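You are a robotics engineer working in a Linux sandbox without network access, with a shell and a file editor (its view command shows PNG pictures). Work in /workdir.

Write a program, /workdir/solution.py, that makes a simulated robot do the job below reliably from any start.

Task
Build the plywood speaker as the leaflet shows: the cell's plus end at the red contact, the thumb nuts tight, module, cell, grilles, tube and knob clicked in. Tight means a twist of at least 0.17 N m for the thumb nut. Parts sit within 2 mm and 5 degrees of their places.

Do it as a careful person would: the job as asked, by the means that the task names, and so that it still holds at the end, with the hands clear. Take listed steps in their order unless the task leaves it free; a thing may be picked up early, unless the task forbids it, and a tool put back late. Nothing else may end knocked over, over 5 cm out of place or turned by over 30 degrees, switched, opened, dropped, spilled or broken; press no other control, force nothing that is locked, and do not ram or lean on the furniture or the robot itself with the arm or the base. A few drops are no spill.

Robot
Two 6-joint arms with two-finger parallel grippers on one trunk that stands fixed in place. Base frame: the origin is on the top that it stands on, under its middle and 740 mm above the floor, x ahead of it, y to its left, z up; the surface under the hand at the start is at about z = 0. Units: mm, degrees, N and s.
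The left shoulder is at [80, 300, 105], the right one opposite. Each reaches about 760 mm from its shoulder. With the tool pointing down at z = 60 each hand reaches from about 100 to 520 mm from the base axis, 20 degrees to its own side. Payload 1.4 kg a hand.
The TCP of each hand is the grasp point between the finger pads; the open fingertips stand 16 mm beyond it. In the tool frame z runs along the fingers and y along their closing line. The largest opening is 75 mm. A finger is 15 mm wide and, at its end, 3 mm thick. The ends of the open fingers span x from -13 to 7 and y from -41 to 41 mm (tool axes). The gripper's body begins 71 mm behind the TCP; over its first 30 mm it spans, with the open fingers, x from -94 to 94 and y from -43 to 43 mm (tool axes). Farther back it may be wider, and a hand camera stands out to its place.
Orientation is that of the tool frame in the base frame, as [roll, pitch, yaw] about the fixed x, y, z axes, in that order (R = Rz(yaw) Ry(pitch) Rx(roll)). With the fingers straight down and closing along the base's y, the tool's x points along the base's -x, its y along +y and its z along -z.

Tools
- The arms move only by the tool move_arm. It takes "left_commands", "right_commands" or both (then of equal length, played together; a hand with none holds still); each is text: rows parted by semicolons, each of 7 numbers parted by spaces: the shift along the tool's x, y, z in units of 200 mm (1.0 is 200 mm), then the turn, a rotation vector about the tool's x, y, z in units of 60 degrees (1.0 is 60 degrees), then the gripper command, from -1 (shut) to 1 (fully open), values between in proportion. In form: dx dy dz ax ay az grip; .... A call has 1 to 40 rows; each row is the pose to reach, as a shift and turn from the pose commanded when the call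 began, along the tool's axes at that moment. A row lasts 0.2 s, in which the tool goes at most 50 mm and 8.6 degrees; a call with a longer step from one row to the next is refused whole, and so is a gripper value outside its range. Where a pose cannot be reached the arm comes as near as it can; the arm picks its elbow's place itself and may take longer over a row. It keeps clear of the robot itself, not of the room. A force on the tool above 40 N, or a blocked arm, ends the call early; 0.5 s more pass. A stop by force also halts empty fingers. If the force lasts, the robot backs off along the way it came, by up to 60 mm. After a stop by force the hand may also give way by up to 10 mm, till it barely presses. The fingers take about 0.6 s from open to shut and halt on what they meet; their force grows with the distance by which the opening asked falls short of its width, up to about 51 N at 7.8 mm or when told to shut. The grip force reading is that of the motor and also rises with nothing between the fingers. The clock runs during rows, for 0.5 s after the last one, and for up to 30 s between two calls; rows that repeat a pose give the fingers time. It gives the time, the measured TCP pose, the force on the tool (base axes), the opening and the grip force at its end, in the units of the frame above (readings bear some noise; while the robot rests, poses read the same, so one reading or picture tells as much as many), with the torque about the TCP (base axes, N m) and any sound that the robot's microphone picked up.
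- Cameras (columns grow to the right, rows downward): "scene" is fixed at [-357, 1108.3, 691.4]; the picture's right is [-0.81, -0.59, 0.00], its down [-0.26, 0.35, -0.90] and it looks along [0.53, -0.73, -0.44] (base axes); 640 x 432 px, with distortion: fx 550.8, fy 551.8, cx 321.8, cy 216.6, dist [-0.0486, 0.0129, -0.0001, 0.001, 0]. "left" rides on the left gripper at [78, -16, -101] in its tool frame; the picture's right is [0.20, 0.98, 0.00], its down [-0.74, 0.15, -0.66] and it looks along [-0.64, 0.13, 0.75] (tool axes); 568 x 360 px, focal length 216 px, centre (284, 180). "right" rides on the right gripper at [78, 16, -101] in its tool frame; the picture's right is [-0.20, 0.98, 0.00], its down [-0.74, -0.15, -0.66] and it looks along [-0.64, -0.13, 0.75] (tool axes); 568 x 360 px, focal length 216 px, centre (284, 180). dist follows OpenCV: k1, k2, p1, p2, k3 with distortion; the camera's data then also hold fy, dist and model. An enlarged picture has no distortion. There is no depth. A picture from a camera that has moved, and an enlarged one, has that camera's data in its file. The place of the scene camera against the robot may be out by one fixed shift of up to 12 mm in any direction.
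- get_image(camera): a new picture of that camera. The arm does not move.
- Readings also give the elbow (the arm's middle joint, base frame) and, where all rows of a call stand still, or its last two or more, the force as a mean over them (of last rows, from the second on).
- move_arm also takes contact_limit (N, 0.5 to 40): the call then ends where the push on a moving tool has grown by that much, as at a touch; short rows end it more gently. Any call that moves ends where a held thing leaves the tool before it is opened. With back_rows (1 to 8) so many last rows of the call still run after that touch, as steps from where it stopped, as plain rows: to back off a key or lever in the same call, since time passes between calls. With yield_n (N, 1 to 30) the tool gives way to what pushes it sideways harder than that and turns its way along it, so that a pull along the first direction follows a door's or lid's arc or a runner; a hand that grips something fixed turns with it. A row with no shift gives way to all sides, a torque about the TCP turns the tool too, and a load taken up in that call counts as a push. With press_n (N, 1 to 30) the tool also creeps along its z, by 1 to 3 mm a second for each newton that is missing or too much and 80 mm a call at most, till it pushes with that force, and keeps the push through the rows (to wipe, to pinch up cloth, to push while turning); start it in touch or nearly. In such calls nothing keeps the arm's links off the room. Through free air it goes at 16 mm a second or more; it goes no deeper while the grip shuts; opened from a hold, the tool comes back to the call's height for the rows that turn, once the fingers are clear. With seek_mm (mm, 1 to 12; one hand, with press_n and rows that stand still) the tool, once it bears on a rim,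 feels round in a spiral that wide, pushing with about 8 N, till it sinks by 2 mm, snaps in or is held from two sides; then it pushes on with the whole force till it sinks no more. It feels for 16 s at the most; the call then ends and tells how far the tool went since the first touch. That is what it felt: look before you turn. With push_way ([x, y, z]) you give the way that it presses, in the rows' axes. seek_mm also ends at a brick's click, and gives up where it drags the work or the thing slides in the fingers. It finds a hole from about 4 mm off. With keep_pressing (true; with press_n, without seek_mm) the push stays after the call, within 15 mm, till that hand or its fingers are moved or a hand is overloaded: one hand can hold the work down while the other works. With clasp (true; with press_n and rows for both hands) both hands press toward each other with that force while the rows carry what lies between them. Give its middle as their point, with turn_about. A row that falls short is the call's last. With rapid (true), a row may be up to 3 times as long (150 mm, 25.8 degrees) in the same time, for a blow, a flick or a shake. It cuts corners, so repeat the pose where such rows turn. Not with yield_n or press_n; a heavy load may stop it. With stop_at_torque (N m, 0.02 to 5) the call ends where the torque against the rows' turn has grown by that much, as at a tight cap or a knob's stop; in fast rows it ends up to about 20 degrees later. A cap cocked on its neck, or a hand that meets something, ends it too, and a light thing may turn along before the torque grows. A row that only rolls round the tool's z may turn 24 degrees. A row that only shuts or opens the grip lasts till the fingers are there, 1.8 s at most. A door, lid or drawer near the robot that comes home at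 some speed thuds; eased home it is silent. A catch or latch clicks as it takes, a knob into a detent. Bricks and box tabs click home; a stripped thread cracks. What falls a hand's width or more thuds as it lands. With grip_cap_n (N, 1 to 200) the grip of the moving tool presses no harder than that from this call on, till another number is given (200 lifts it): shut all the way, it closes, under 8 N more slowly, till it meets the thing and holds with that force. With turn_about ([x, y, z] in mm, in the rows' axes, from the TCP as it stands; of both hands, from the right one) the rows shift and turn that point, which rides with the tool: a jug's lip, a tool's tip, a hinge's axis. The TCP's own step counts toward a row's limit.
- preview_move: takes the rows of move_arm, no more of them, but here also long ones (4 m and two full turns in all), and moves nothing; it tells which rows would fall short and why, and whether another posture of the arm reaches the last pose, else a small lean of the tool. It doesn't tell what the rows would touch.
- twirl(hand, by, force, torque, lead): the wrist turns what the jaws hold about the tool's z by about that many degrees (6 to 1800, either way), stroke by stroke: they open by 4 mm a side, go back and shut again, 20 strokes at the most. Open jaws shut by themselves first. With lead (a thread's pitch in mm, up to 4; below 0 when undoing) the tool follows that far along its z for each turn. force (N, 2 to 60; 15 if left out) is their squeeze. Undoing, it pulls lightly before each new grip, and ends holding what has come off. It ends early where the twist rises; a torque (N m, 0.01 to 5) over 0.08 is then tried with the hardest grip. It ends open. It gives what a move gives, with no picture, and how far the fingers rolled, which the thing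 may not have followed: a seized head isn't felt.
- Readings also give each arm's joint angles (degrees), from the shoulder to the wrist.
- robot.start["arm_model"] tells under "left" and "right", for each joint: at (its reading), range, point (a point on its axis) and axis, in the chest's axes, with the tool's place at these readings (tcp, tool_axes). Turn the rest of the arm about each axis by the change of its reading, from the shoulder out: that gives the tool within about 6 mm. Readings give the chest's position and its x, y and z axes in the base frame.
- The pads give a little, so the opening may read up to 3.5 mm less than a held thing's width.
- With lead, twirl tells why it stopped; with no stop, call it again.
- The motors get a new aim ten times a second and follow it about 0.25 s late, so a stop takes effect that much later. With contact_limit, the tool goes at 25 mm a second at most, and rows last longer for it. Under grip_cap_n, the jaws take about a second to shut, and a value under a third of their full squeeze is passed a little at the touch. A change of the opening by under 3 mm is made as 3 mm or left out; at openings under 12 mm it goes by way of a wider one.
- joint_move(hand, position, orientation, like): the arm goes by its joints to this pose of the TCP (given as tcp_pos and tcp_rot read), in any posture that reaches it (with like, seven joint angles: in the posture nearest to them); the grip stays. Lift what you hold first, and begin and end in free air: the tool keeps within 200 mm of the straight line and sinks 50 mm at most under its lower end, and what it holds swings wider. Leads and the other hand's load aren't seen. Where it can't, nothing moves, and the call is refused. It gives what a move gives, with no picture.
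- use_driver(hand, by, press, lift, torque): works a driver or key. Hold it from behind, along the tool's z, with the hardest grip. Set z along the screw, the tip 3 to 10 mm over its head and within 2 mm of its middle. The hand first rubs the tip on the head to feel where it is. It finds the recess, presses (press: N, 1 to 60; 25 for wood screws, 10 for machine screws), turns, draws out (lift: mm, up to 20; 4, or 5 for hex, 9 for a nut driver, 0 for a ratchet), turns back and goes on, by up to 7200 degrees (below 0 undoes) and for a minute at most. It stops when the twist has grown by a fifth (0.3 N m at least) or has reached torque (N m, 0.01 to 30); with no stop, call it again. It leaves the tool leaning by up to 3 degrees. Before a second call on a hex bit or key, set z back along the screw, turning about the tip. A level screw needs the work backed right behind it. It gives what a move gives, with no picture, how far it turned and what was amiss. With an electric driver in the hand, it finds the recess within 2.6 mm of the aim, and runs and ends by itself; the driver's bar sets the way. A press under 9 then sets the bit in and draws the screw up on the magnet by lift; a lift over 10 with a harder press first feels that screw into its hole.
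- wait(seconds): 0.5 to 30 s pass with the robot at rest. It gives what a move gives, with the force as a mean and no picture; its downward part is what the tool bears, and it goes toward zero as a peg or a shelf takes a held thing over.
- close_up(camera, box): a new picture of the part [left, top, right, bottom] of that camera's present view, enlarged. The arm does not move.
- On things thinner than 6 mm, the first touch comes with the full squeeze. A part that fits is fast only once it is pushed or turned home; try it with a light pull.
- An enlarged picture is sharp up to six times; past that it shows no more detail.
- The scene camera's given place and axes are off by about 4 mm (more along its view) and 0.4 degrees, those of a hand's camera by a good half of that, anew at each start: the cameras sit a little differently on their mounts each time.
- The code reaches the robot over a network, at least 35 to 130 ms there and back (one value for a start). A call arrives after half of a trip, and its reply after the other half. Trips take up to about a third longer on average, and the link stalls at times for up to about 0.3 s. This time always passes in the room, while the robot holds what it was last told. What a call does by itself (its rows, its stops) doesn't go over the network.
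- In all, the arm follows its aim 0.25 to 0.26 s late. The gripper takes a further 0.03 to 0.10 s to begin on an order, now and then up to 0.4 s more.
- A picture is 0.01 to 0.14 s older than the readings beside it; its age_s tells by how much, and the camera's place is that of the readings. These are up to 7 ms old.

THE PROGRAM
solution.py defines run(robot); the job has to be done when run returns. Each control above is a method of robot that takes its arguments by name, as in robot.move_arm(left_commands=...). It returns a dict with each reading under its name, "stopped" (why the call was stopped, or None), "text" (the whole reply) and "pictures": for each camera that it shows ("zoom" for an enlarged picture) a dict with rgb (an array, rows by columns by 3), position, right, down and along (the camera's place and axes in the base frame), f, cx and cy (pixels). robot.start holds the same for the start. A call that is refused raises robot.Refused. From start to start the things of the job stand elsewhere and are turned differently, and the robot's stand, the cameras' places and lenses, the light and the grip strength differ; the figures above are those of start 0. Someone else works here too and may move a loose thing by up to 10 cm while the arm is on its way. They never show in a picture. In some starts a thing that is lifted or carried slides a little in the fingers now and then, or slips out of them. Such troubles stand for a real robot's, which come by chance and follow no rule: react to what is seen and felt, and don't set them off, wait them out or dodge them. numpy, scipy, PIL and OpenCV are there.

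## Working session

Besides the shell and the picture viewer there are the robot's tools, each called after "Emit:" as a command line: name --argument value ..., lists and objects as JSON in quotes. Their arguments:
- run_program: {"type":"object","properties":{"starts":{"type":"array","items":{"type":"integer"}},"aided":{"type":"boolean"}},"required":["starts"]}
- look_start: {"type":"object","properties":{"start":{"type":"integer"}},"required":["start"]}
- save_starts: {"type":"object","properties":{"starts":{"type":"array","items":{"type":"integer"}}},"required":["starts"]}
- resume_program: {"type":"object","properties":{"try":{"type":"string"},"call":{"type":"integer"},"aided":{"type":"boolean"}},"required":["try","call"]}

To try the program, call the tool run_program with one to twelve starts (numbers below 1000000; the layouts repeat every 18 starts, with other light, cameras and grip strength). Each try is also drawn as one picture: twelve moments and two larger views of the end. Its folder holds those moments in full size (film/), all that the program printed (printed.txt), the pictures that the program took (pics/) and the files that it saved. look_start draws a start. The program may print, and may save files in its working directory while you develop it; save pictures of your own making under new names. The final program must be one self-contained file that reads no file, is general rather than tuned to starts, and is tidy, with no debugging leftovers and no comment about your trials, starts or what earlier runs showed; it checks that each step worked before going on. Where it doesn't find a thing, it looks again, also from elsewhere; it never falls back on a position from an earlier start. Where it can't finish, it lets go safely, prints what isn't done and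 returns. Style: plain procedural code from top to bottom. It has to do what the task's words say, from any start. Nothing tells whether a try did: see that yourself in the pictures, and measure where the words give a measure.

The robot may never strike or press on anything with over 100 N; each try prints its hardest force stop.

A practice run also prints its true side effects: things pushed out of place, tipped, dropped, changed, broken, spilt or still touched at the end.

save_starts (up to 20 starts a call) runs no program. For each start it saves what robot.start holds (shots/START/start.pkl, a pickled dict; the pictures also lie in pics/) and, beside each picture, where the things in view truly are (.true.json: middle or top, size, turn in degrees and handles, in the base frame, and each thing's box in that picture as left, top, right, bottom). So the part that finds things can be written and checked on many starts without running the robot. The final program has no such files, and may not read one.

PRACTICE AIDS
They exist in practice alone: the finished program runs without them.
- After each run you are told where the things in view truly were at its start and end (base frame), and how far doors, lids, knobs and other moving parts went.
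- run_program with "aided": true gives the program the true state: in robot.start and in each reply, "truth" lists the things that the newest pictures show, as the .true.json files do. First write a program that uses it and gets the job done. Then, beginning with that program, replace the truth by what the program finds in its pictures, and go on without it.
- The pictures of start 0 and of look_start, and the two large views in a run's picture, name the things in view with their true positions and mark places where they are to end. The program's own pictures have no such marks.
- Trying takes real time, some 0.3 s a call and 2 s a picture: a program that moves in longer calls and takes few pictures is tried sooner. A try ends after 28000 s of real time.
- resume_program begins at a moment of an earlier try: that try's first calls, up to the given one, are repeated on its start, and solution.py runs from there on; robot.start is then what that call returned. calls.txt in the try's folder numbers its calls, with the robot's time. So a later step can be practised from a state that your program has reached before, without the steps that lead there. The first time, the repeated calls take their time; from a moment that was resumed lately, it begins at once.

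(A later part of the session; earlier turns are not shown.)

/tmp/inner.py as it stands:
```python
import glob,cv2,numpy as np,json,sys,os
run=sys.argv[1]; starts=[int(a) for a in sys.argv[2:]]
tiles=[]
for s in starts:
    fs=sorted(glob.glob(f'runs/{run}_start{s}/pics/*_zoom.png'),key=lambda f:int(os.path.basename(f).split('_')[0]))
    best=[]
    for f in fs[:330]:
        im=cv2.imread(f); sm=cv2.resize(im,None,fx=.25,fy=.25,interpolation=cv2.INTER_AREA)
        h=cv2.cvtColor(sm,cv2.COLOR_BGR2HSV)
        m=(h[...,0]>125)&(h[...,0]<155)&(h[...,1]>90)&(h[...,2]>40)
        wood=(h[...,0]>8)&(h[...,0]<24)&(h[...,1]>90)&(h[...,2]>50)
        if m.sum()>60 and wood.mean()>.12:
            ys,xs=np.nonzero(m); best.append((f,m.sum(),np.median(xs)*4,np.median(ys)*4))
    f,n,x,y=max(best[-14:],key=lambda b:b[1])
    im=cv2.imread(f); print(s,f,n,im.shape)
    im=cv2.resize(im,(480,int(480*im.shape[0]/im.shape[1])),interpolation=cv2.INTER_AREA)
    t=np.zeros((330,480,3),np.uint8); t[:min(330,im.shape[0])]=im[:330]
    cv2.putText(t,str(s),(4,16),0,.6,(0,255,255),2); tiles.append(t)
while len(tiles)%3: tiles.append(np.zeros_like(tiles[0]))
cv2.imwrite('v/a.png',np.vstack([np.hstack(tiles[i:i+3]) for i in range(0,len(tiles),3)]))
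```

View /workdir/runs/060_start211/film.png

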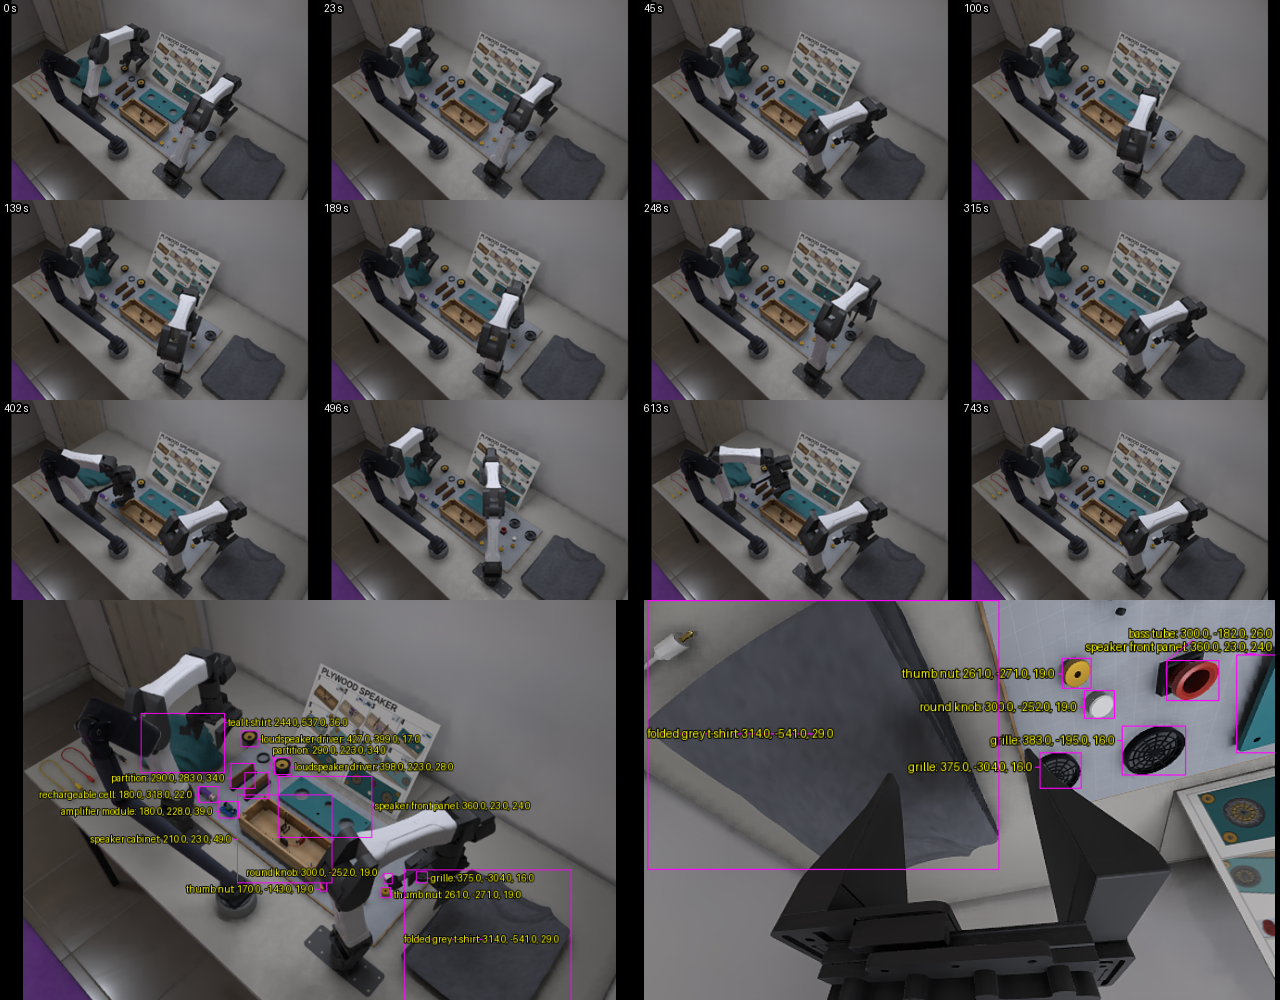

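```bash
cd /workdir; export OMP_NUM_THREADS=1; cat > /tmp/chk60.py <<'E'
import numpy as np
D={
207:dict(cab=(243,84,49,-89),panel=[(243,83,73)],driver=[(245,0,65),(241,167,65)],module=[(219,83,69)],cell=[(265,84,36)],nut=[(200,206,83),(280,208,83),(286,-38,83),(206,-40,83)],grille=[(245,-1,81),(241,167,81)],tube=[(265,84,69)],knob=[(219,83,86)]),
208:dict(cab=(193,35,49,-91.6),panel=[(193,36,73)],driver=[(191,-48,65),(196,119,65)],module=[(169,36,69)],cell=[(215,35,36)],nut=[(156,159,83),(236,157,83),(150,-87,83),(230,-89,83)],grille=[(191,-48,81),(195,120,81)],tube=[(215,35,69)],knob=[(169,36,86)]),
209:dict(cab=(240,12,49,-89),panel=[(240,13,73)],driver=[(239,97,65)],module=[(216,12,69)],nut=[(278,136,83),(198,135,83),(203,-111,83)],grille=[(238,97,81)],tube=[(262,13,69)],knob=[(216,12,86)]),
210:dict(cab=(244,19,49,-88),panel=[(243,20,73)],driver=[(245,-64,65),(241,104,65)],module=[(220,19,69)],nut=[(281,143,83),(201,141,83),(207,-105,83),(287,-102,83)],grille=[(246,-64,81),(241,104,81)],tube=[(265,21,69)],knob=[(220,19,86)]),
212:dict(cab=(249,6,49,-89),panel=[(249,6,73)],driver=[(251,-78,65),(248,89,65)],module=[(225,6,69)],cell=[(271,6,36)],nut=[(287,129,83),(207,128,83),(210,-117,83),(290,-116,83)],grille=[(250,-78,81),(248,90,81)],tube=[(271,6,69)],knob=[(225,6,86)]),
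213:dict(cab=(194,29,49,-90),panel=[(194,28,73)],driver=[(194,-55,65),(194,112,65)],module=[(170,29,69)],cell=[(216,29,36)],nut=[(154,152,83),(234,151,83),(153,-94,83),(233,-95,83)],grille=[(194,-56,81),(194,112,81)],tube=[(216,28,69)],knob=[(170,29,86)]),
214:dict(cab=(243,10,49,-90),panel=[(244,10,73)],driver=[(244,-74,65),(244,94,65)],module=[(219,10,69)],cell=[(265,10,36)],nut=[(204,133,83),(284,133,83),(203,-113,83),(283,-113,83)],grille=[(244,-74,81),(244,94,81)],tube=[(266,10,69)],knob=[(219,10,86)]),
215:dict(cab=(206,2,49,-87),panel=[(206,3,73)],driver=[(212,-81,65),(202,86,65)],cell=[(228,3,36)],nut=[(253,-119,83),(160,123,83),(173,-123,83),(240,127,83)],grille=[(211,-81,81),(202,87,81)],tube=[(228,4,69)],knob=[(182,1,86)]),
216:dict(cab=(245,86,49,-90),panel=[(245,86,73)],driver=[(245,2,65),(245,170,65)],nut=[(205,209,83),(285,209,83),(205,-37,83),(285,-37,83)],grille=[(246,2,81),(245,170,81)],tube=[(267,86,69)],knob=[(221,86,86)]),
}
exec(open('/tmp/chk.py').read().split('}\nN=')[1].join(['N=','']))
E
python3 /tmp/chk60.py; timeout 250 python3 /tmp/inner.py 060 207 208 209 210 212 213 214 215 216; cp v/a.png v/pol60.png
```

```text
207 panel xy 1.0 z 0; driver xy 1.1 z 0; module xy 0.6 z 0; cell xy 0.4 z 0; nut xy 0.9 z 0; grille xy 1.1 z 0; tube xy 0.4 z 0; knob xy 0.6 z 0
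208 panel xy 1.0 z 0; driver xy 1.0 z 0; module xy 0.3 z 0; cell xy 0.6 z 0; nut xy 0.5 z 0; grille xy 1.1 z 0; tube xy 0.6 z 0; knob xy 0.3 z 0
209 panel xy 1.0 z 0; driver xy 1.1 z 0; module xy 0.4 z 0; nut xy 1.1 z 0; grille xy 1.1 z 0; tube xy 0.6 z 0; knob xy 0.4 z 0
210 panel xy 1.4 z 0; driver xy 2.2 z 0; module xy 0.8 z 0; nut xy 1.4 z 0; grille xy 1.3 z 0; tube xy 1.6 z 0; knob xy 0.8 z 0
212 panel xy 0.0 z 0; driver xy 1.1 z 0; module xy 0.4 z 0; cell xy 0.4 z 0; nut xy 1.3 z 0; grille xy 0.5 z 0; tube xy 0.4 z 0; knob xy 0.4 z 0
213 panel xy 1.0 z 0; driver xy 1.0 z 0; module xy 0.0 z 0; cell xy 0.0 z 0; nut xy 1.4 z 0; grille xy 1.0 z 0; tube xy 1.0 z 0; knob xy 0.0 z 0
214 panel xy 1.0 z 0; driver xy 1.0 z 0; module xy 0.0 z 0; cell xy 0.0 z 0; nut xy 1.0 z 0; grille xy 1.0 z 0; tube xy 1.0 z 0; knob xy 0.0 z 0
215 panel xy 1.0 z 0; driver xy 1.8 z 0; cell xy 0.2 z 0; nut xy 0.7 z 0; grille xy 1.2 z 0; tube xy 0.8 z 0; knob xy 0.3 z 0
216 panel xy 0.0 z 0; driver xy 0.0 z 0; nut xy 0.0 z 0; grille xy 1.0 z 0; tube xy 0.0 z 0; knob xy 0.0 z 0
207 runs/060_start207/pics/176_zoom.png 735 (360, 568, 3)
208 runs/060_start208/pics/232_zoom.png 767 (360, 568, 3)
209 runs/060_start209/pics/176_zoom.png 846 (360, 568, 3)
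210 runs/060_start210/pics/200_zoom.png 715 (360, 568, 3)
212 runs/060_start212/pics/224_zoom.png 915 (360, 568, 3)
213 runs/060_start213/pics/202_zoom.png 717 (360, 568, 3)
214 runs/060_start214/pics/172_zoom.png 862 (360, 568, 3)
215 runs/060_start215/pics/319_zoom.png 758 (360, 568, 3)
216 runs/060_start216/pics/190_zoom.png 802 (360, 568, 3)
```

```bash
cd /workdir; cat src/s65_survey.py; cat src/s90_run.py; head -c 1500 runs/060_start211/calls.txt
```

```text
# ---------------------------------------------------------------- finding the things

LANDMARKS = ("board", "panel", "cabinet")
SMALL_KINDS = [kind for kind in KINDS if kind not in LANDMARKS]
TILES = ((0, 0, 300, 190), (268, 0, 568, 190))
TURN_ROUND = pose(rz(180))
# Views of the left hand as x, y, z, yaw and tilt; the right hand's are their mirror images.
VIEWS = ((215, 140, 166, -20, 0), (300, 90, 150, -55, 8), (380, 200, 150, 0, 8), (390, 350, 150, 20, 8),
         (300, 270, 160, 0, 0), (215, 290, 160, 0, -12))
PARKED = (240, 370, 160, 10, 0)


def add_landmark(w, name, T):
    w.marks[name] = new_thing(name, "base", T)
    w.things.append(w.marks[name])
    loosen(w, name, {"board": [18, 18, 0.3, 0.02, 0.02, 2], "panel": [15, 15, 4, 0.08, 0.08, 5],
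                     "cabinet": [15, 15, 3, 2, 2, 5]}[name], forget=True)


def standing_marks(w):
    return [name for name in LANDMARKS[::-1] if name in w.marks and w.marks[name].frame == "base"]


def support(found):
    """How many more edges speak for a fit than against it."""
    return found["count"] * (1 - 0.45 / max(found["share"], 0.01))


def turned_round(w, pics, name):
    """Evidence that a landmark stands the other way round than is thought."""
    thing, evidence = w.marks[name], 0.0
    shape = SHAPES[thing.kind]
    for pic in pics:
        guess = inv(pic["camera"]) @ thing.pose
        hiders = blockers(w, pic, shape, guess, thing)
        for sign, T in ((-1, guess), (1, guess @ TURN_ROUND)):
            found = refine(pic, shape, T, T, np.diag([2, 2, 2, 20, 20, 20.0]), hiders, (1.5, 1.0))
            evidence += sign * support(found)
    return evidence


def turn_round(w, name):
    w.marks[name].pose = w.marks[name].pose @ TURN_ROUND
    signs = np.ones(100)
    signs[SLOTS[name]] = [-1, -1, 1, -1, -1, 1]
    w.cov = w.cov * np.outer(signs, signs)


def merit_of(found):
    return found["share"] * found["colour"] * min(1.0, 4.5 / max(found["strain"], 1)) ** 2


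def middle_of(w, thing):
    return apply(pose_of(w, thing), bounds(SHAPES[thing.kind])[0])


def overlaps(w, thing):
    """Whether a thing would have its middle inside a known thing."""
    others = [t for t in w.things if t is not thing and t.kind != "board"]
    return any((planes[:, :3] @ apply(inv(pose_of(w, t)), middle_of(w, thing)) + planes[:, 3]).max() < 3
               for t in others for planes in SHAPES[t.kind]["solids"])


def evidence_for(w, pics, thing):
    """What all the pictures that should show the thing say for it (above 0) or against it."""
    T, shape, total = pose_of(w, thing), SHAPES[thing.kind], 0.0
    for pic in pics:
        guess = inv(pic["camera"]) @ T
        shown = len(visible_edges(pic, shape, guess, blockers(w, pic, shape, guess, thing))[0])
        if shown > 40:
            found = fit_thing(w, pic, thing, T, spread_for(T, [2.5, 2.5, 1.5, 1.5, 1.5, 3]))
            total += min(shown / 120, 1) * (merit_of(found) - 0.52)
    return total


def headings(kind, T):
    """Pose T and, for a squat thing on its side, whose colours hardly tell which way it points, turns of it."""
    middle = apply(T, bounds(SHAPES[kind])[0])
    squat = kind not in ("cell", "partition") and abs(T[2, 2]) < 0.7
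    return [pose(rz(a), middle) @ shift(*-middle) @ T for a in ((0, -18, 18, -36, 36) if squat else (0,))]


def find_in(w, pics, kind, rests):
    """Things of this kind that the pictures show and that are not yet known, the surest first."""
    sightings, distinct = [], []
    for pic in pics:
        for T in scan_small(w, pic, kind, rests):
            thing = new_thing(kind)
            found = max((fit_thing(w, pic, thing, U, spread_for(U, [4, 4, 1.5, 2.5, 2.5, 8])) for U in headings(kind, T)), key=merit_of)
            set_pose(w, thing, found["pose"], "board")
            sightings.append((merit_of(found) * min(found["count"], 250) ** 0.3, thing))
    for _, thing in sorted(sightings, key=lambda sighting: -sighting[0]):
        gaps = [norm(middle_of(w, thing) - middle_of(w, other)) for other in distinct]
        if min(gaps, default=99) > 5 and sum(gap < 20 for gap in gaps) < 2 and len(distinct) < KINDS[kind][0] * 2 + 5:
            distinct.append(thing)
            thing.merit = evidence_for(w, pics, thing)
    return sorted(distinct, key=lambda thing: -thing.merit)


def adopt(w, sightings):
    """Take on the surest sightings, as far as things of their kinds are missing; the others stay as hunches."""
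    for thing in sorted(sightings, key=lambda thing: -thing.merit):
        known = sum(other.kind == thing.kind for other in w.things)
        if thing.merit > 0.05 and known < KINDS[thing.kind][0] and not overlaps(w, thing):
            set_pose(w, thing, at_ease(w, thing, pose_of(w, thing)), "board")
            w.things.append(thing)
        else:
            w.hunches.append(thing)


def replay(w, views):
    """Learn from the landmarks in pictures that were taken earlier, and note where their cameras were.

    Returns how well the pictures bear out the landmarks."""
    now, plays, fits = w.reading, {hand: arm.play for hand, arm in w.arms.items()}, []
    for view in views:
        take_reading(w, view.reading)
        w.arms[view.hand].play = view.play
        fits += [track(w, view.pics[0], name) for name in standing_marks(w)]
        view.camera = inv(w.marks["board"].pose) @ true_camera(w.arms[view.hand])
    take_reading(w, now)
    for hand, arm in w.arms.items():
        arm.play = plays[hand]
    for view in views:
        for pic in view.pics:
            pic["camera"] = w.marks["board"].pose @ view.camera
    return sum(support(found) for found in fits if found)


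def study_views(w, views):
    """Find the board, panel and cabinet in these views, and learn the arms' errors from them.

    The first view of a round may mislead the rest, so rounds in several orders are compared."""
    for name in LANDMARKS:
        add_landmark(w, name, scan_large(w, [view.pics[0] for view in views], name))
    first_doubt = w.cov.copy()
    replay(w, views)
    for name in ("panel", "cabinet"):
        if turned_round(w, [pic for view in views for pic in view.pics[1:]], name) > 0:
            turn_round(w, name)
    w.cov = 0.9 * w.cov + 0.1 * first_doubt
    rounds = []
    for order in (views, views[::-1], views[4:] + views[:4]):
        trial = copy.deepcopy(w, {id(w.robot): w.robot, id(w.reading): w.reading})
        rounds.append((replay(trial, order), trial))
    vars(w).update(vars(max(rounds, key=lambda entry: entry[0])[1]))
    replay(w, views)


def view_pose(hand, view):
    x, y, z, yaw, tilt = view
    return tool((x, y * SIDE[hand], z), yaw * SIDE[hand], tilt)


def park(w, hand):
    arm = w.arms[hand]
    goal = joints_for(arm, view_pose(hand, PARKED))
    if np.abs(goal - arm.q).max() > 5:
        travel(w, hand, goal)


def reach(w, hand, goal):
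    """Travel with the other hand out of the way, unless that one is holding the work down."""
    if not w.arms[OTHER[hand]].bearing:
        park(w, OTHER[hand])
    travel(w, hand, goal)


def take_view(w, hand):
    arm, wide = w.arms[hand], take_picture(w, hand)
    if arm.balance is None:
        arm.balance = wide["balance"] = white_balance(wide)
    return SimpleNamespace(hand=hand, reading=w.reading, play=arm.play,
                           pics=[wide] + [take_picture(w, hand, box) for box in TILES])


def survey(w):
    """Look over the whole board with both hands and find all that belongs to the job."""
    views = []
    for hand, arm in w.arms.items():
        for view in VIEWS:
            travel(w, hand, joints_for(arm, view_pose(hand, view)))
            if view is VIEWS[0]:
                calibrate_fingers(w, hand)
            views.append(take_view(w, hand))
        park(w, hand)
    study_views(w, views)
    w.surveyed = True
    tiles = [pic for view in views for pic in view.pics[1:]]
    views.clear()
    for kinds in (SMALL_KINDS[:5], SMALL_KINDS[5:]):
        adopt(w, [thing for kind in kinds for thing in find_in(w, tiles, kind, KINDS[kind][2])])
# ---------------------------------------------------------------- the job

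def next_part(w, task):
    """The loose thing of the task's kind that lies nearest to its seat."""
    goal = apply(w.marks["cabinet"].pose, task.seat[:3, 3])
    loose = [thing for thing in w.things if thing.kind == task.kind and not thing.done]
    return min(loose, key=lambda thing: norm(middle_of(w, thing) - goal)) if loose else find_small(w, task.kind, goal)


def fetch(w, task):
    """Get a part into a hand in a way that lets it go into its seat. Returns it, and the seat as it will lie there."""
    cabinet = w.marks["cabinet"]
    for _ in range(8):
        thing, stops = held_thing(w), None
        if thing is None:
            thing = next_part(w, task)
            plan = plan_move(w, thing, [cabinet.pose @ task.seat], task.entry + 4)
            if not take(w, thing, plan):
                continue
            stops = plan.stops
        cost, T = way_to_put(w, thing, [cabinet.pose @ task.seat], task.entry + 4)
        if stops and way_to_put(w, thing, stops, 10)[1] is not None:
            set_down(w, thing, stops)
        elif cost < 25:
            return thing, inv(cabinet.pose) @ T
        elif thing.kind == "partition" and thing.width > 20:
            hand_over(w, thing)
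        else:
            put_aside(w, thing)
    raise Trouble(f"no grip takes the {task.kind} to its place")


def height_in_seat(w, task, thing):
    """How high a thing stands over the task's seat, or None if it does not lie in it."""
    T = inv(w.marks["cabinet"].pose) @ pose_of(w, thing)
    off = T[:3, 3] - task.seat[:3, 3]
    inside = norm(off[:2]) < 4.5 and off[2] < task.proud + 4.5 and angle_between(T[:3, 2], task.seat[:3, 2]) < 10
    return off[2] if inside and thing.kind == task.kind and thing.frame not in SIDE else None


def held_square(w, thing):
    """Whether the fingers stand upright over the thing's middle, so that a hard push does not tip it."""
    T = true_tool(w.arms[thing.frame])
    return angle_between(T[:3, 2], [0, 0, -1]) < 17 and norm((middle_of(w, thing) - apply(T, [0, 0, 11]))[:2]) < 10


def put_in(w, task):
    """Fetch a part, put it into its seat and let go. A nut that its stud has caught is never pulled away."""
    thing, seat = fetch(w, task)
    hand = thing.frame
    try:
        lead_in(w, thing, task, seat)
    except Trouble:
        if thing.kind != "nut" or slipped(w.arms[hand]) or not held_fast(w, hand):
            raise
    if thing.kind != "nut":
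        push_home(w, hand, task, 54 if held_square(w, thing) else 12)
    task.thing, thing.shunned, thing.seat = thing, [], seat
    let_go(w, hand, "cabinet")
    if thing.kind == "nut":
        thing.pose = shift(z=task.proud) @ seat
    if thing.kind != "panel":
        sight(w, hand, thing, 2)


def install(w, task):
    """Put one part in its place and make it fast; after a trouble this goes on where it was."""
    if task.thing is None:
        task.thing = next((thing for thing in w.things if height_in_seat(w, task, thing) is not None), None)
    if task.thing is None:
        put_in(w, task)
    if task.kind == "panel":
        close_cabinet(w)
        return
    for _ in range(4):
        height = height_in_seat(w, task, task.thing)
        if clicked(w, task):
            return
        if height is None:
            task.thing = None
            raise Trouble(f"the {task.kind} does not sit in its place")
        if task.kind == "nut":
            screw_down(w, task)
            return
        if task.press is None and height < 1.6:
            return
        press_on(w, task)
    raise Trouble(f"the {task.kind} does not go home")


def clear_hands(w):
    """Lift the hands off the work. Returns a thing that has slipped from the fingers, if any."""
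    lost = None
    for hand, arm in w.arms.items():
        if arm.held and slipped(arm):
            lost, arm.held = arm.held, None
            T, level = pose_of(w, lost), w.marks["board"].pose[2, 3] + rests_of(lost.kind)[0][1]
            set_pose(w, lost, pose(rz(heading(T[:3, 0])), [*T[:2, 3], level]), "base" if lost.kind in LANDMARKS else "board")
        arm.bearing = False
        if true_tool(arm)[2, 3] < 135:
            relax(w, hand)
            if arm.held is None and arm.grip < -0.99 and arm.gap > 2:
                open_to(w, hand, arm.gap + 14)
            rise(w, hand, min(50, 140 - true_tool(arm)[2, 3]))
    return lost


def persist(w, step, *arguments):
    """Do a step; after a trouble lift the hands, find what is missing and try again."""
    missing = []
    for attempt in range(14):
        try:
            if attempt:
                missing += filter(None, [clear_hands(w)])
            while missing:
                find_again(w, missing.pop())
            step(w, *arguments)
            return
        except Exception as trouble:
            print("trouble:", trouble)
            if isinstance(trouble, Gone):
                missing.append(trouble.thing)
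                for task in arguments:
                    task.thing = None if task.thing is trouble.thing else task.thing
    raise Trouble("too many troubles")


def find_the_rest(w):
    """Look for what the survey has missed; what stays hidden is looked for again when its turn comes."""
    for kind in SMALL_KINDS:
        for _ in range(KINDS[kind][0] - sum(thing.kind == kind for thing in w.things)):
            hunches = [thing for thing in w.hunches if thing.kind == kind and not overlaps(w, thing)]
            try:
                find_small(w, kind, middle_of(w, (hunches + [w.marks["board"]])[0]))
            except Trouble as trouble:
                print("trouble:", trouble)


def put_down_here(w, thing):
    """Lower the held thing till it touches whatever lies under it, and let go."""
    hand, arm = thing.frame, w.arms[thing.frame]
    height = max(corners_of(thing, pose_of(w, thing))[:, 2].min() - w.marks["board"].pose[2, 3], 0)
    path = [joints_for(arm, shift(z=-height * part) @ true_tool(arm)) for part in eased(int(height / 5) + 3)]
    follow(w, hand, path, contact_limit=8)
    let_go(w, hand, "base")


def leave(w):
    """Put down what is still held and take both hands away."""
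    for put_down in (put_aside, put_aside, put_down_here, put_down_here):
        try:
            clear_hands(w)
            if held_thing(w):
                put_down(w, held_thing(w))
            for hand in SIDE:
                park(w, hand)
            return
        except Exception as trouble:
            print("trouble:", trouble)
    print("Not done: taking the hands clear")


def build(w, jobs):
    try:
        if not w.surveyed:
            persist(w, survey)
            find_the_rest(w)
            persist(w, place_cabinet)
        while jobs:
            w.task, jobs[0].clicks = jobs[0], w.clicks
            persist(w, install, jobs[0])
            print("in its place:", jobs[0].kind)
            jobs.pop(0).thing.done = True
    except Trouble as trouble:
        print(f"Stopped: {trouble}. Not done:", ", ".join(task.kind for task in jobs))
    leave(w)


def run(robot):
    build(new_world(robot), list_jobs())
1 0.8 s joint_move
2 4.6 s move_arm
3 4.7 s close_up
4 5.2 s get_image
5 5.3 s close_up
6 5.4 s close_up
7 8.3 s move_arm
8 8.4 s get_image
9 8.5 s close_up
10 8.6 s close_up
11 11.9 s move_arm
12 11.9 s get_image
13 12.1 s close_up
14 12.3 s close_up
15 14.9 s move_arm
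16 15.0 s get_image
17 15.1 s close_up
18 15.2 s close_up
19 17.7 s move_arm
20 17.8 s get_image
21 17.9 s close_up
22 18.1 s close_up
23 20.2 s move_arm
24 20.3 s get_image
25 20.4 s close_up
26 20.5 s close_up
27 22.9 s move_arm
28 23.7 s joint_move
29 27.4 s move_arm
30 27.5 s close_up
31 27.9 s get_image
32 28.1 s close_up
33 28.2 s close_up
34 31.0 s move_arm
35 31.1 s get_image
36 31.2 s close_up
37 31.4 s close_up
38 34.6 s move_arm
39 34.7 s get_image
40 34.8 s close_up
41 34.9 s close_up
42 37.6 s move_arm
43 37.7 s get_image
44 37.8 s close_up
45 37.9 s close_up
46 40.4 s move_arm
47 40.4 s get_image
48 40.5 s close_up
49 40.7 s close_up
50 42.7 s move_arm
51 42.8 s get_image
52 42.9 s close_up
53 43.0 s close_up
54 45.5 s move_arm
55 78.5 s move_arm
56 78.6 s get_image
57 79.1 s get_image
58 79.2 s close_up
59 79.3 s close_up
60 89.2 s get_image
61 89.5 s close_up
62 94.1 s get_image
63 94.4 s close_up
64 99.3 s get_image
65 99.8 s close_up
66 105.7 s move_arm
67 105.8 s get_image
68 106.2 s get_image
69 106.3 s close_up
70 106.4 s close_up
71 117.1 s get_image
72 117.5 s close_up
73 122.7 s get_image
74 123.2 s close_up
75 129.5 s get_image
76 129.9 s close_up
77 138.6 s move_arm
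78 138.7 s get_ima
```

```bash
cd /workdir; cat src/s60_see.py
```

```text
# ---------------------------------------------------------------- seeing

def new_thing(kind, frame="base", T=np.eye(4)):
    return SimpleNamespace(kind=kind, frame=frame, pose=T, merit=0.0, done=False, shunned=[], misses=0, seat=None, home=None)


def frame_pose(w, frame):
    if frame in SIDE:
        return true_tool(w.arms[frame])
    return np.eye(4) if frame == "base" else pose_of(w, w.marks[frame])


def pose_of(w, thing):
    """A thing's pose in the base frame; it is kept in the frame of the board, cabinet or hand that has it."""
    return frame_pose(w, thing.frame) @ thing.pose


def set_pose(w, thing, T, frame):
    thing.frame, thing.pose = frame, inv(frame_pose(w, frame)) @ T


def take_picture(w, hand, box=None):
    """A picture, or a close-up, with where its camera truly was and what the fingers hid."""
    arm = w.arms[hand]
    if box is None:
        pic = call(w, "get_image", camera=hand)["pictures"][hand]
    else:
        pic = call(w, "close_up", camera=hand, box=[float(v) for v in box])["pictures"]["zoom"]
    return dict(pic, hand=hand, balance=arm.balance, camera=true_camera(arm),
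                fingers=(fingers_shape(arm.gap), inv(camera_mount(arm)), 0.8))


def zoom_on(w, hand, points, margin=8.0, most=3.6):
    """A close-up of these points of the base frame, or None if they are not in view."""
    seen = apply(inv(true_camera(w.arms[hand])), points)
    uv = seen[:, :2] / np.maximum(seen[:, 2:], 1) * 216 + [284, 180]
    pad = margin * 216 / max(np.median(seen[:, 2]), 40)
    low, high = np.clip(uv.min(0) - pad, 0, [568, 360]), np.clip(uv.max(0) + pad, 0, [568, 360])
    if (high - low).min() < 2 * pad:
        return None
    size = np.array([568, 360]) * max(((high - low) / [568, 360]).max(), 1 / most)
    corner = np.clip((low + high - size) / 2, 0, [568, 360] - size)
    return take_picture(w, hand, np.r_[corner, corner + size])


def bounds(shape):
    corners = np.vstack(shape["corners"])
    middle = (corners.min(0) + corners.max(0)) / 2
    return middle, norm(corners - middle, axis=1).max()


def blockers(w, pic, shape, T, thing=None):
    """The fingers and the other things that may hide a shape at pose T in the camera's frame."""
    to_camera, found = inv(pic["camera"]), [pic["fingers"]]
    middle, radius = bounds(shape)
    target = apply(T, middle)
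    for other in w.things:
        U = to_camera @ pose_of(w, other)
        centre, size = bounds(SHAPES[other.kind])
        centre = apply(U, centre)
        cone = sum(math.degrees(math.asin(min(1, r / norm(c)))) for r, c in ((radius, target), (size, centre)))
        if other is not thing and angle_between(centre, target) < cone:
            found.append((SHAPES[other.kind], U, -0.6 if other.kind in ("board", "speaker") else 0.3))
    return found


def colour_share(pic, shape, T, hiders):
    """How well the picture has the shape's colours where they should show."""
    eye, matches = inv(T)[:3, 3], []
    for colour, points, normals in shape["patches"]:
        uv = np.round(project(pic, apply(T, points))).astype(int)
        keep = (uv >= 0).all(1) & (uv < pic["rgb"].shape[1::-1]).all(1)
        keep &= ((eye - points) * normals).sum(1) > 0.25 * norm(eye - points, axis=1)
        keep &= ~hidden(shape["solids"], eye, points + 2.5 * normals, -0.5)
        for other, U, margin in hiders:
            keep &= ~hidden(other["solids"], inv(U)[:3, 3], apply(inv(U) @ T, points), margin)
        matches += list(colour_map(pic, colour)[uv[keep, 1], uv[keep, 0]])
    return float(np.mean(matches)) if matches else 0.5


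def fit_thing(w, pic, thing, T, spread):
    """Fit a thing near pose T of the base frame; the result also holds the pose found there.

    A small part looks a little larger or smaller with the light, so its size says little of its distance."""
    camera, shape, small = pic["camera"], SHAPES[thing.kind], thing.kind in SMALL_KINDS
    guess = inv(camera) @ T
    hiders = blockers(w, pic, shape, guess, thing)
    ray = np.r_[inv(guess)[:3, 3], 0, 0, 0] * 0.013 * small
    if thing.kind in ROUND:
        spread = spread * np.outer(*[[1, 1, 1, 1, 1, 0.01]] * 2)
    spread = spread + np.outer(ray, ray)
    found = fit(pic, shape, guess, spread, hiders, 5 if small else 1)
    off = to_vector(inv(guess) @ found["T"])
    found["pose"] = camera @ pose(found["T"][:3, :3], found["T"][:3, 3] * (1 + 0.013 * ray @ inv(spread) @ off))
    found["strain"] = math.sqrt(off @ inv(spread) @ off)
    found["colour"] = colour_share(pic, shape, found["T"], hiders)
    return found


def spread_for(T, sigmas):
    """A covariance in the frame of pose T from sigmas along and about the base axes."""
    R = np.kron(np.eye(2), T[:3, :3])
    return R.T @ np.diag(np.square(sigmas)) @ R


def calibrate_fingers(w, hand):
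    """See where the open fingers stand in the hand's camera."""
    arm = w.arms[hand]
    pic = take_picture(w, hand, (160, 90, 408, 247))
    guess, H = expected(w, arm, "fingers")
    found = fit(pic, fingers_shape(arm.gap), guess, H @ w.cov @ H.T + 4 * FIT_FLOOR)
    if found["share"] > 0.35:
        learn(w, arm, "fingers", found)


def track(w, pic, name):
    """Fit a landmark where it is expected and learn from that. Returns the fit, or None if it is not seen there."""
    arm, thing = w.arms[pic["hand"]], w.marks[name]
    guess, H = expected(w, arm, name)
    shape, pic["camera"] = SHAPES[thing.kind], true_camera(arm)
    if len(visible_edges(pic, shape, guess, blockers(w, pic, shape, guess, thing))[0]) < 40:
        return None
    doubt = H @ w.cov @ H.T
    found = fit_thing(w, pic, thing, thing.pose, 2 * doubt + np.diag(np.square([0.7, 0.7, 0.7, 0.3, 0.3, 0.3])))
    off = to_vector(inv(guess) @ found["T"])
    surprise = off @ inv(doubt + fit_noise(found)) @ off
    if found["share"] <= (0.3 if name == "board" else 0.52 if w.surveyed else 0.42) or found["count"] <= 25 or surprise >= 60:
        return None
    learn(w, arm, name, found)
    pic["camera"] = true_camera(arm)
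    return found


def ground_height(w, xy, tilt=0):
    """The height of the mat or the table at these places, for a thing at this tilt; NaN where it cannot rest so."""
    if "board" not in w.marks:
        return np.zeros(len(xy))
    board = w.marks["board"].pose
    beyond = (np.abs((xy - board[:2, 3]) @ board[:2, :2]) - [160, 360]).max(1)
    if tilt == LEANING:
        return np.where(np.abs(beyond - 5) < 25, 0.0, np.nan)
    return np.where(beyond < 0, board[2, 3], 0.0)


def covered(w, pic, kinds):
    """A mask of what the gripper and the known things of these kinds cover in the picture."""
    mask = np.zeros(pic["rgb"].shape[:2], np.uint8)
    placed = [pic["fingers"][:2]]
    placed += [(SHAPES[t.kind], inv(pic["camera"]) @ pose_of(w, t)) for t in w.things if t.kind in kinds]
    for shape, T in placed:
        for corners in shape["corners"]:
            seen = apply(T, corners)
            if seen[:, 2].max() > 20:
                outline = np.clip(project(pic, seen), -20000, 20000).astype(np.int32)
                cv2.fillConvexPoly(mask, cv2.convexHull(outline), 1)
    return cv2.dilate(mask, np.ones((5, 5), np.uint8))


def blot(pic, mask, points, radius):
    """Mark in the mask what lies within so many mm of these points of the base frame."""
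    for point in apply(inv(pic["camera"]), points):
        cv2.circle(mask, project(pic, point).clip(-999, 1999).astype(int), int(radius * pic["f"] / max(point[2], 60)), 1, -1)


def look_up(pic, image, seen):
    """The image's values at points of the camera's frame; -1 outside the picture."""
    uv = project(pic, seen).astype(np.float32)
    flat = np.round(uv).astype(np.int32)
    inside = (flat >= 0).all(-1) & (flat < image.shape[::-1]).all(-1)
    return np.where(inside, image[flat[..., 1] * inside, flat[..., 0] * inside], -1)


def colour_votes(pic, shape, maps, R, places):
    """For the shape turned by R at each place: its patches' summed match, and how many show and should."""
    origins = apply(inv(pic["camera"]), places).astype(np.float32)
    R = (pic["camera"][:3, :3].T @ R).astype(np.float32)
    votes = np.zeros((3, len(places)))
    for colour, points, normals in shape["patches"]:
        values = look_up(pic, maps[colour], origins[:, None] + points.astype(np.float32) @ R.T)
        facing = origins @ (normals @ R.T).T < -0.25 * norm(origins, axis=1, keepdims=True)
        votes += [(facing * values.clip(0, 1)).sum(1), (facing & (values >= 0)).sum(1), facing.sum(1)]
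    return votes


def masked_maps(pic, shape, unseen):
    return {colour: np.where(unseen, -1, colour_map(pic, colour)) for colour, _, _ in shape["patches"]}


def ground_grid(w, area, step):
    places = np.mgrid[area[0]:area[1]:step, area[2]:area[3]:step].reshape(2, -1).T
    return np.c_[places, ground_height(w, places)]


def scan_large(w, pics, kind):
    """The pose at which these pictures together best show the board's, cabinet's or panel's colours."""
    shape, height = SHAPES[kind], KINDS[kind.replace("speaker", "cabinet")][2][0][1]
    places = ground_grid(w, (200, 440, -200, 240) if kind == "board" else (100, 520, -240, 280), 10)
    places[:, 2] = 11 * (kind != "board") + height
    maps = [masked_maps(pic, shape, covered(w, pic, []) | ((colour_map(pic, "plain") < 0.5) & (kind == "board"))) for pic in pics]
    best = (-1.0, None)
    for yaws in (np.arange(-3, 4, 3) if kind == "board" else np.arange(0, 180, 12), np.arange(-9, 10, 3)):
        if best[1] is not None:
            places, yaws = best[1][:3, 3] + np.mgrid[-16:17:4, -16:17:4, :1].reshape(3, -1).T, yaws + heading(best[1][:, 0])
        for yaw in yaws:
            match, shown, full = sum(colour_votes(pic, shape, m, rz(yaw), places) for pic, m in zip(pics, maps))
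            scores = (match - 0.62 * shown) / np.sqrt(shown + 0.05 * full + 1)
            if scores.max() > best[0]:
                best = (scores.max(), pose(rz(yaw), places[scores.argmax()]))
    return best[1]


def scan_small(w, pic, kind, rests):
    """Poses on the mat or table at which the picture has this kind's colours, the best first."""
    shape, main = SHAPES[kind], SHAPES[kind]["patches"][0][0]
    middle, radius = bounds(shape)
    unseen = covered(w, pic, [k for k in SHAPES if k != "board"])
    if main == "wood":
        blot(pic, unseen, apply(w.marks["board"].pose, frame_points(158, 358, -4, 4)), 8)
    if main == "dark":
        bars = [(x, y + side, z) for x in range(-48, 49, 4) for y in (200, 260) for side in (-4, 4) for z in (2, 9)]
        blot(pic, unseen, apply(w.marks["board"].pose, bars), 4)
    maps = masked_maps(pic, shape, unseen)
    from_main = cv2.distanceTransform((cv2.blur(maps[main], (5, 5)) < 0.5).astype(np.uint8), cv2.DIST_L2, 3)
    grid = ground_grid(w, (60, 620, -560, 600), 3 if radius < 25 else 4)
    grid = grid[apply(inv(w.marks["board"].pose), grid)[:, 0] < 225]
    ways = np.array([rz(a)[:, 0] for a in range(0, 360, 30)])
    results = []
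    for tilt, height in rests:
        places = np.c_[grid[:, :2], ground_height(w, grid[:, :2], tilt) + height]
        places = places[np.isfinite(places[:, 2])]
        centres = apply(inv(pic["camera"]), places + [0, 0, (tipped(kind, 0, tilt) @ middle)[2]])
        gaps = look_up(pic, from_main, centres) * centres[:, 2] / pic["f"]
        places = places[(gaps >= 0) & (gaps < 12) & (centres[:, 2] > 0)]
        turn = 360 if tilt % 180 else KINDS[kind][1]
        for yaw in np.arange(0, max(turn, 1), 15 if turn < 360 or tilt != LEANING else 45) if len(places) else ():
            R = tipped(kind, yaw, tilt)
            match, shown, full = colour_votes(pic, shape, maps, R, places)
            scores = match / np.maximum(shown, 0.8 * np.maximum(full, 1))
            top = np.flatnonzero(scores > 0.6)
            outline = apply(inv(pic["camera"]), places[top, None] + np.vstack(shape["corners"])[::2] @ R.T)
            outmost = np.argmax(outline / outline[..., 2:] @ ways.T, axis=1)
            halo = np.take_along_axis(outline, outmost[..., None], axis=1) + 4 * ways
            scores = scores[top] - 0.6 * look_up(pic, maps[main], halo).clip(0, 1).mean(1)
            results += [(scores[k], pose(R, places[top[k]])) for k in np.argsort(-scores)[:40] if scores[k] > 0.55]
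    best = []
    for score, T in sorted(results, key=lambda result: -result[0]):
        rivals = [U for _, U in best if norm(U[:2, 3] - T[:2, 3]) < radius]
        if len(best) < 8 and len(rivals) < 2 and all(norm(to_vector(inv(U) @ T)[3:]) > 17 for U in rivals):
            best.append((score, T))
    return [T for _, T in best]
```

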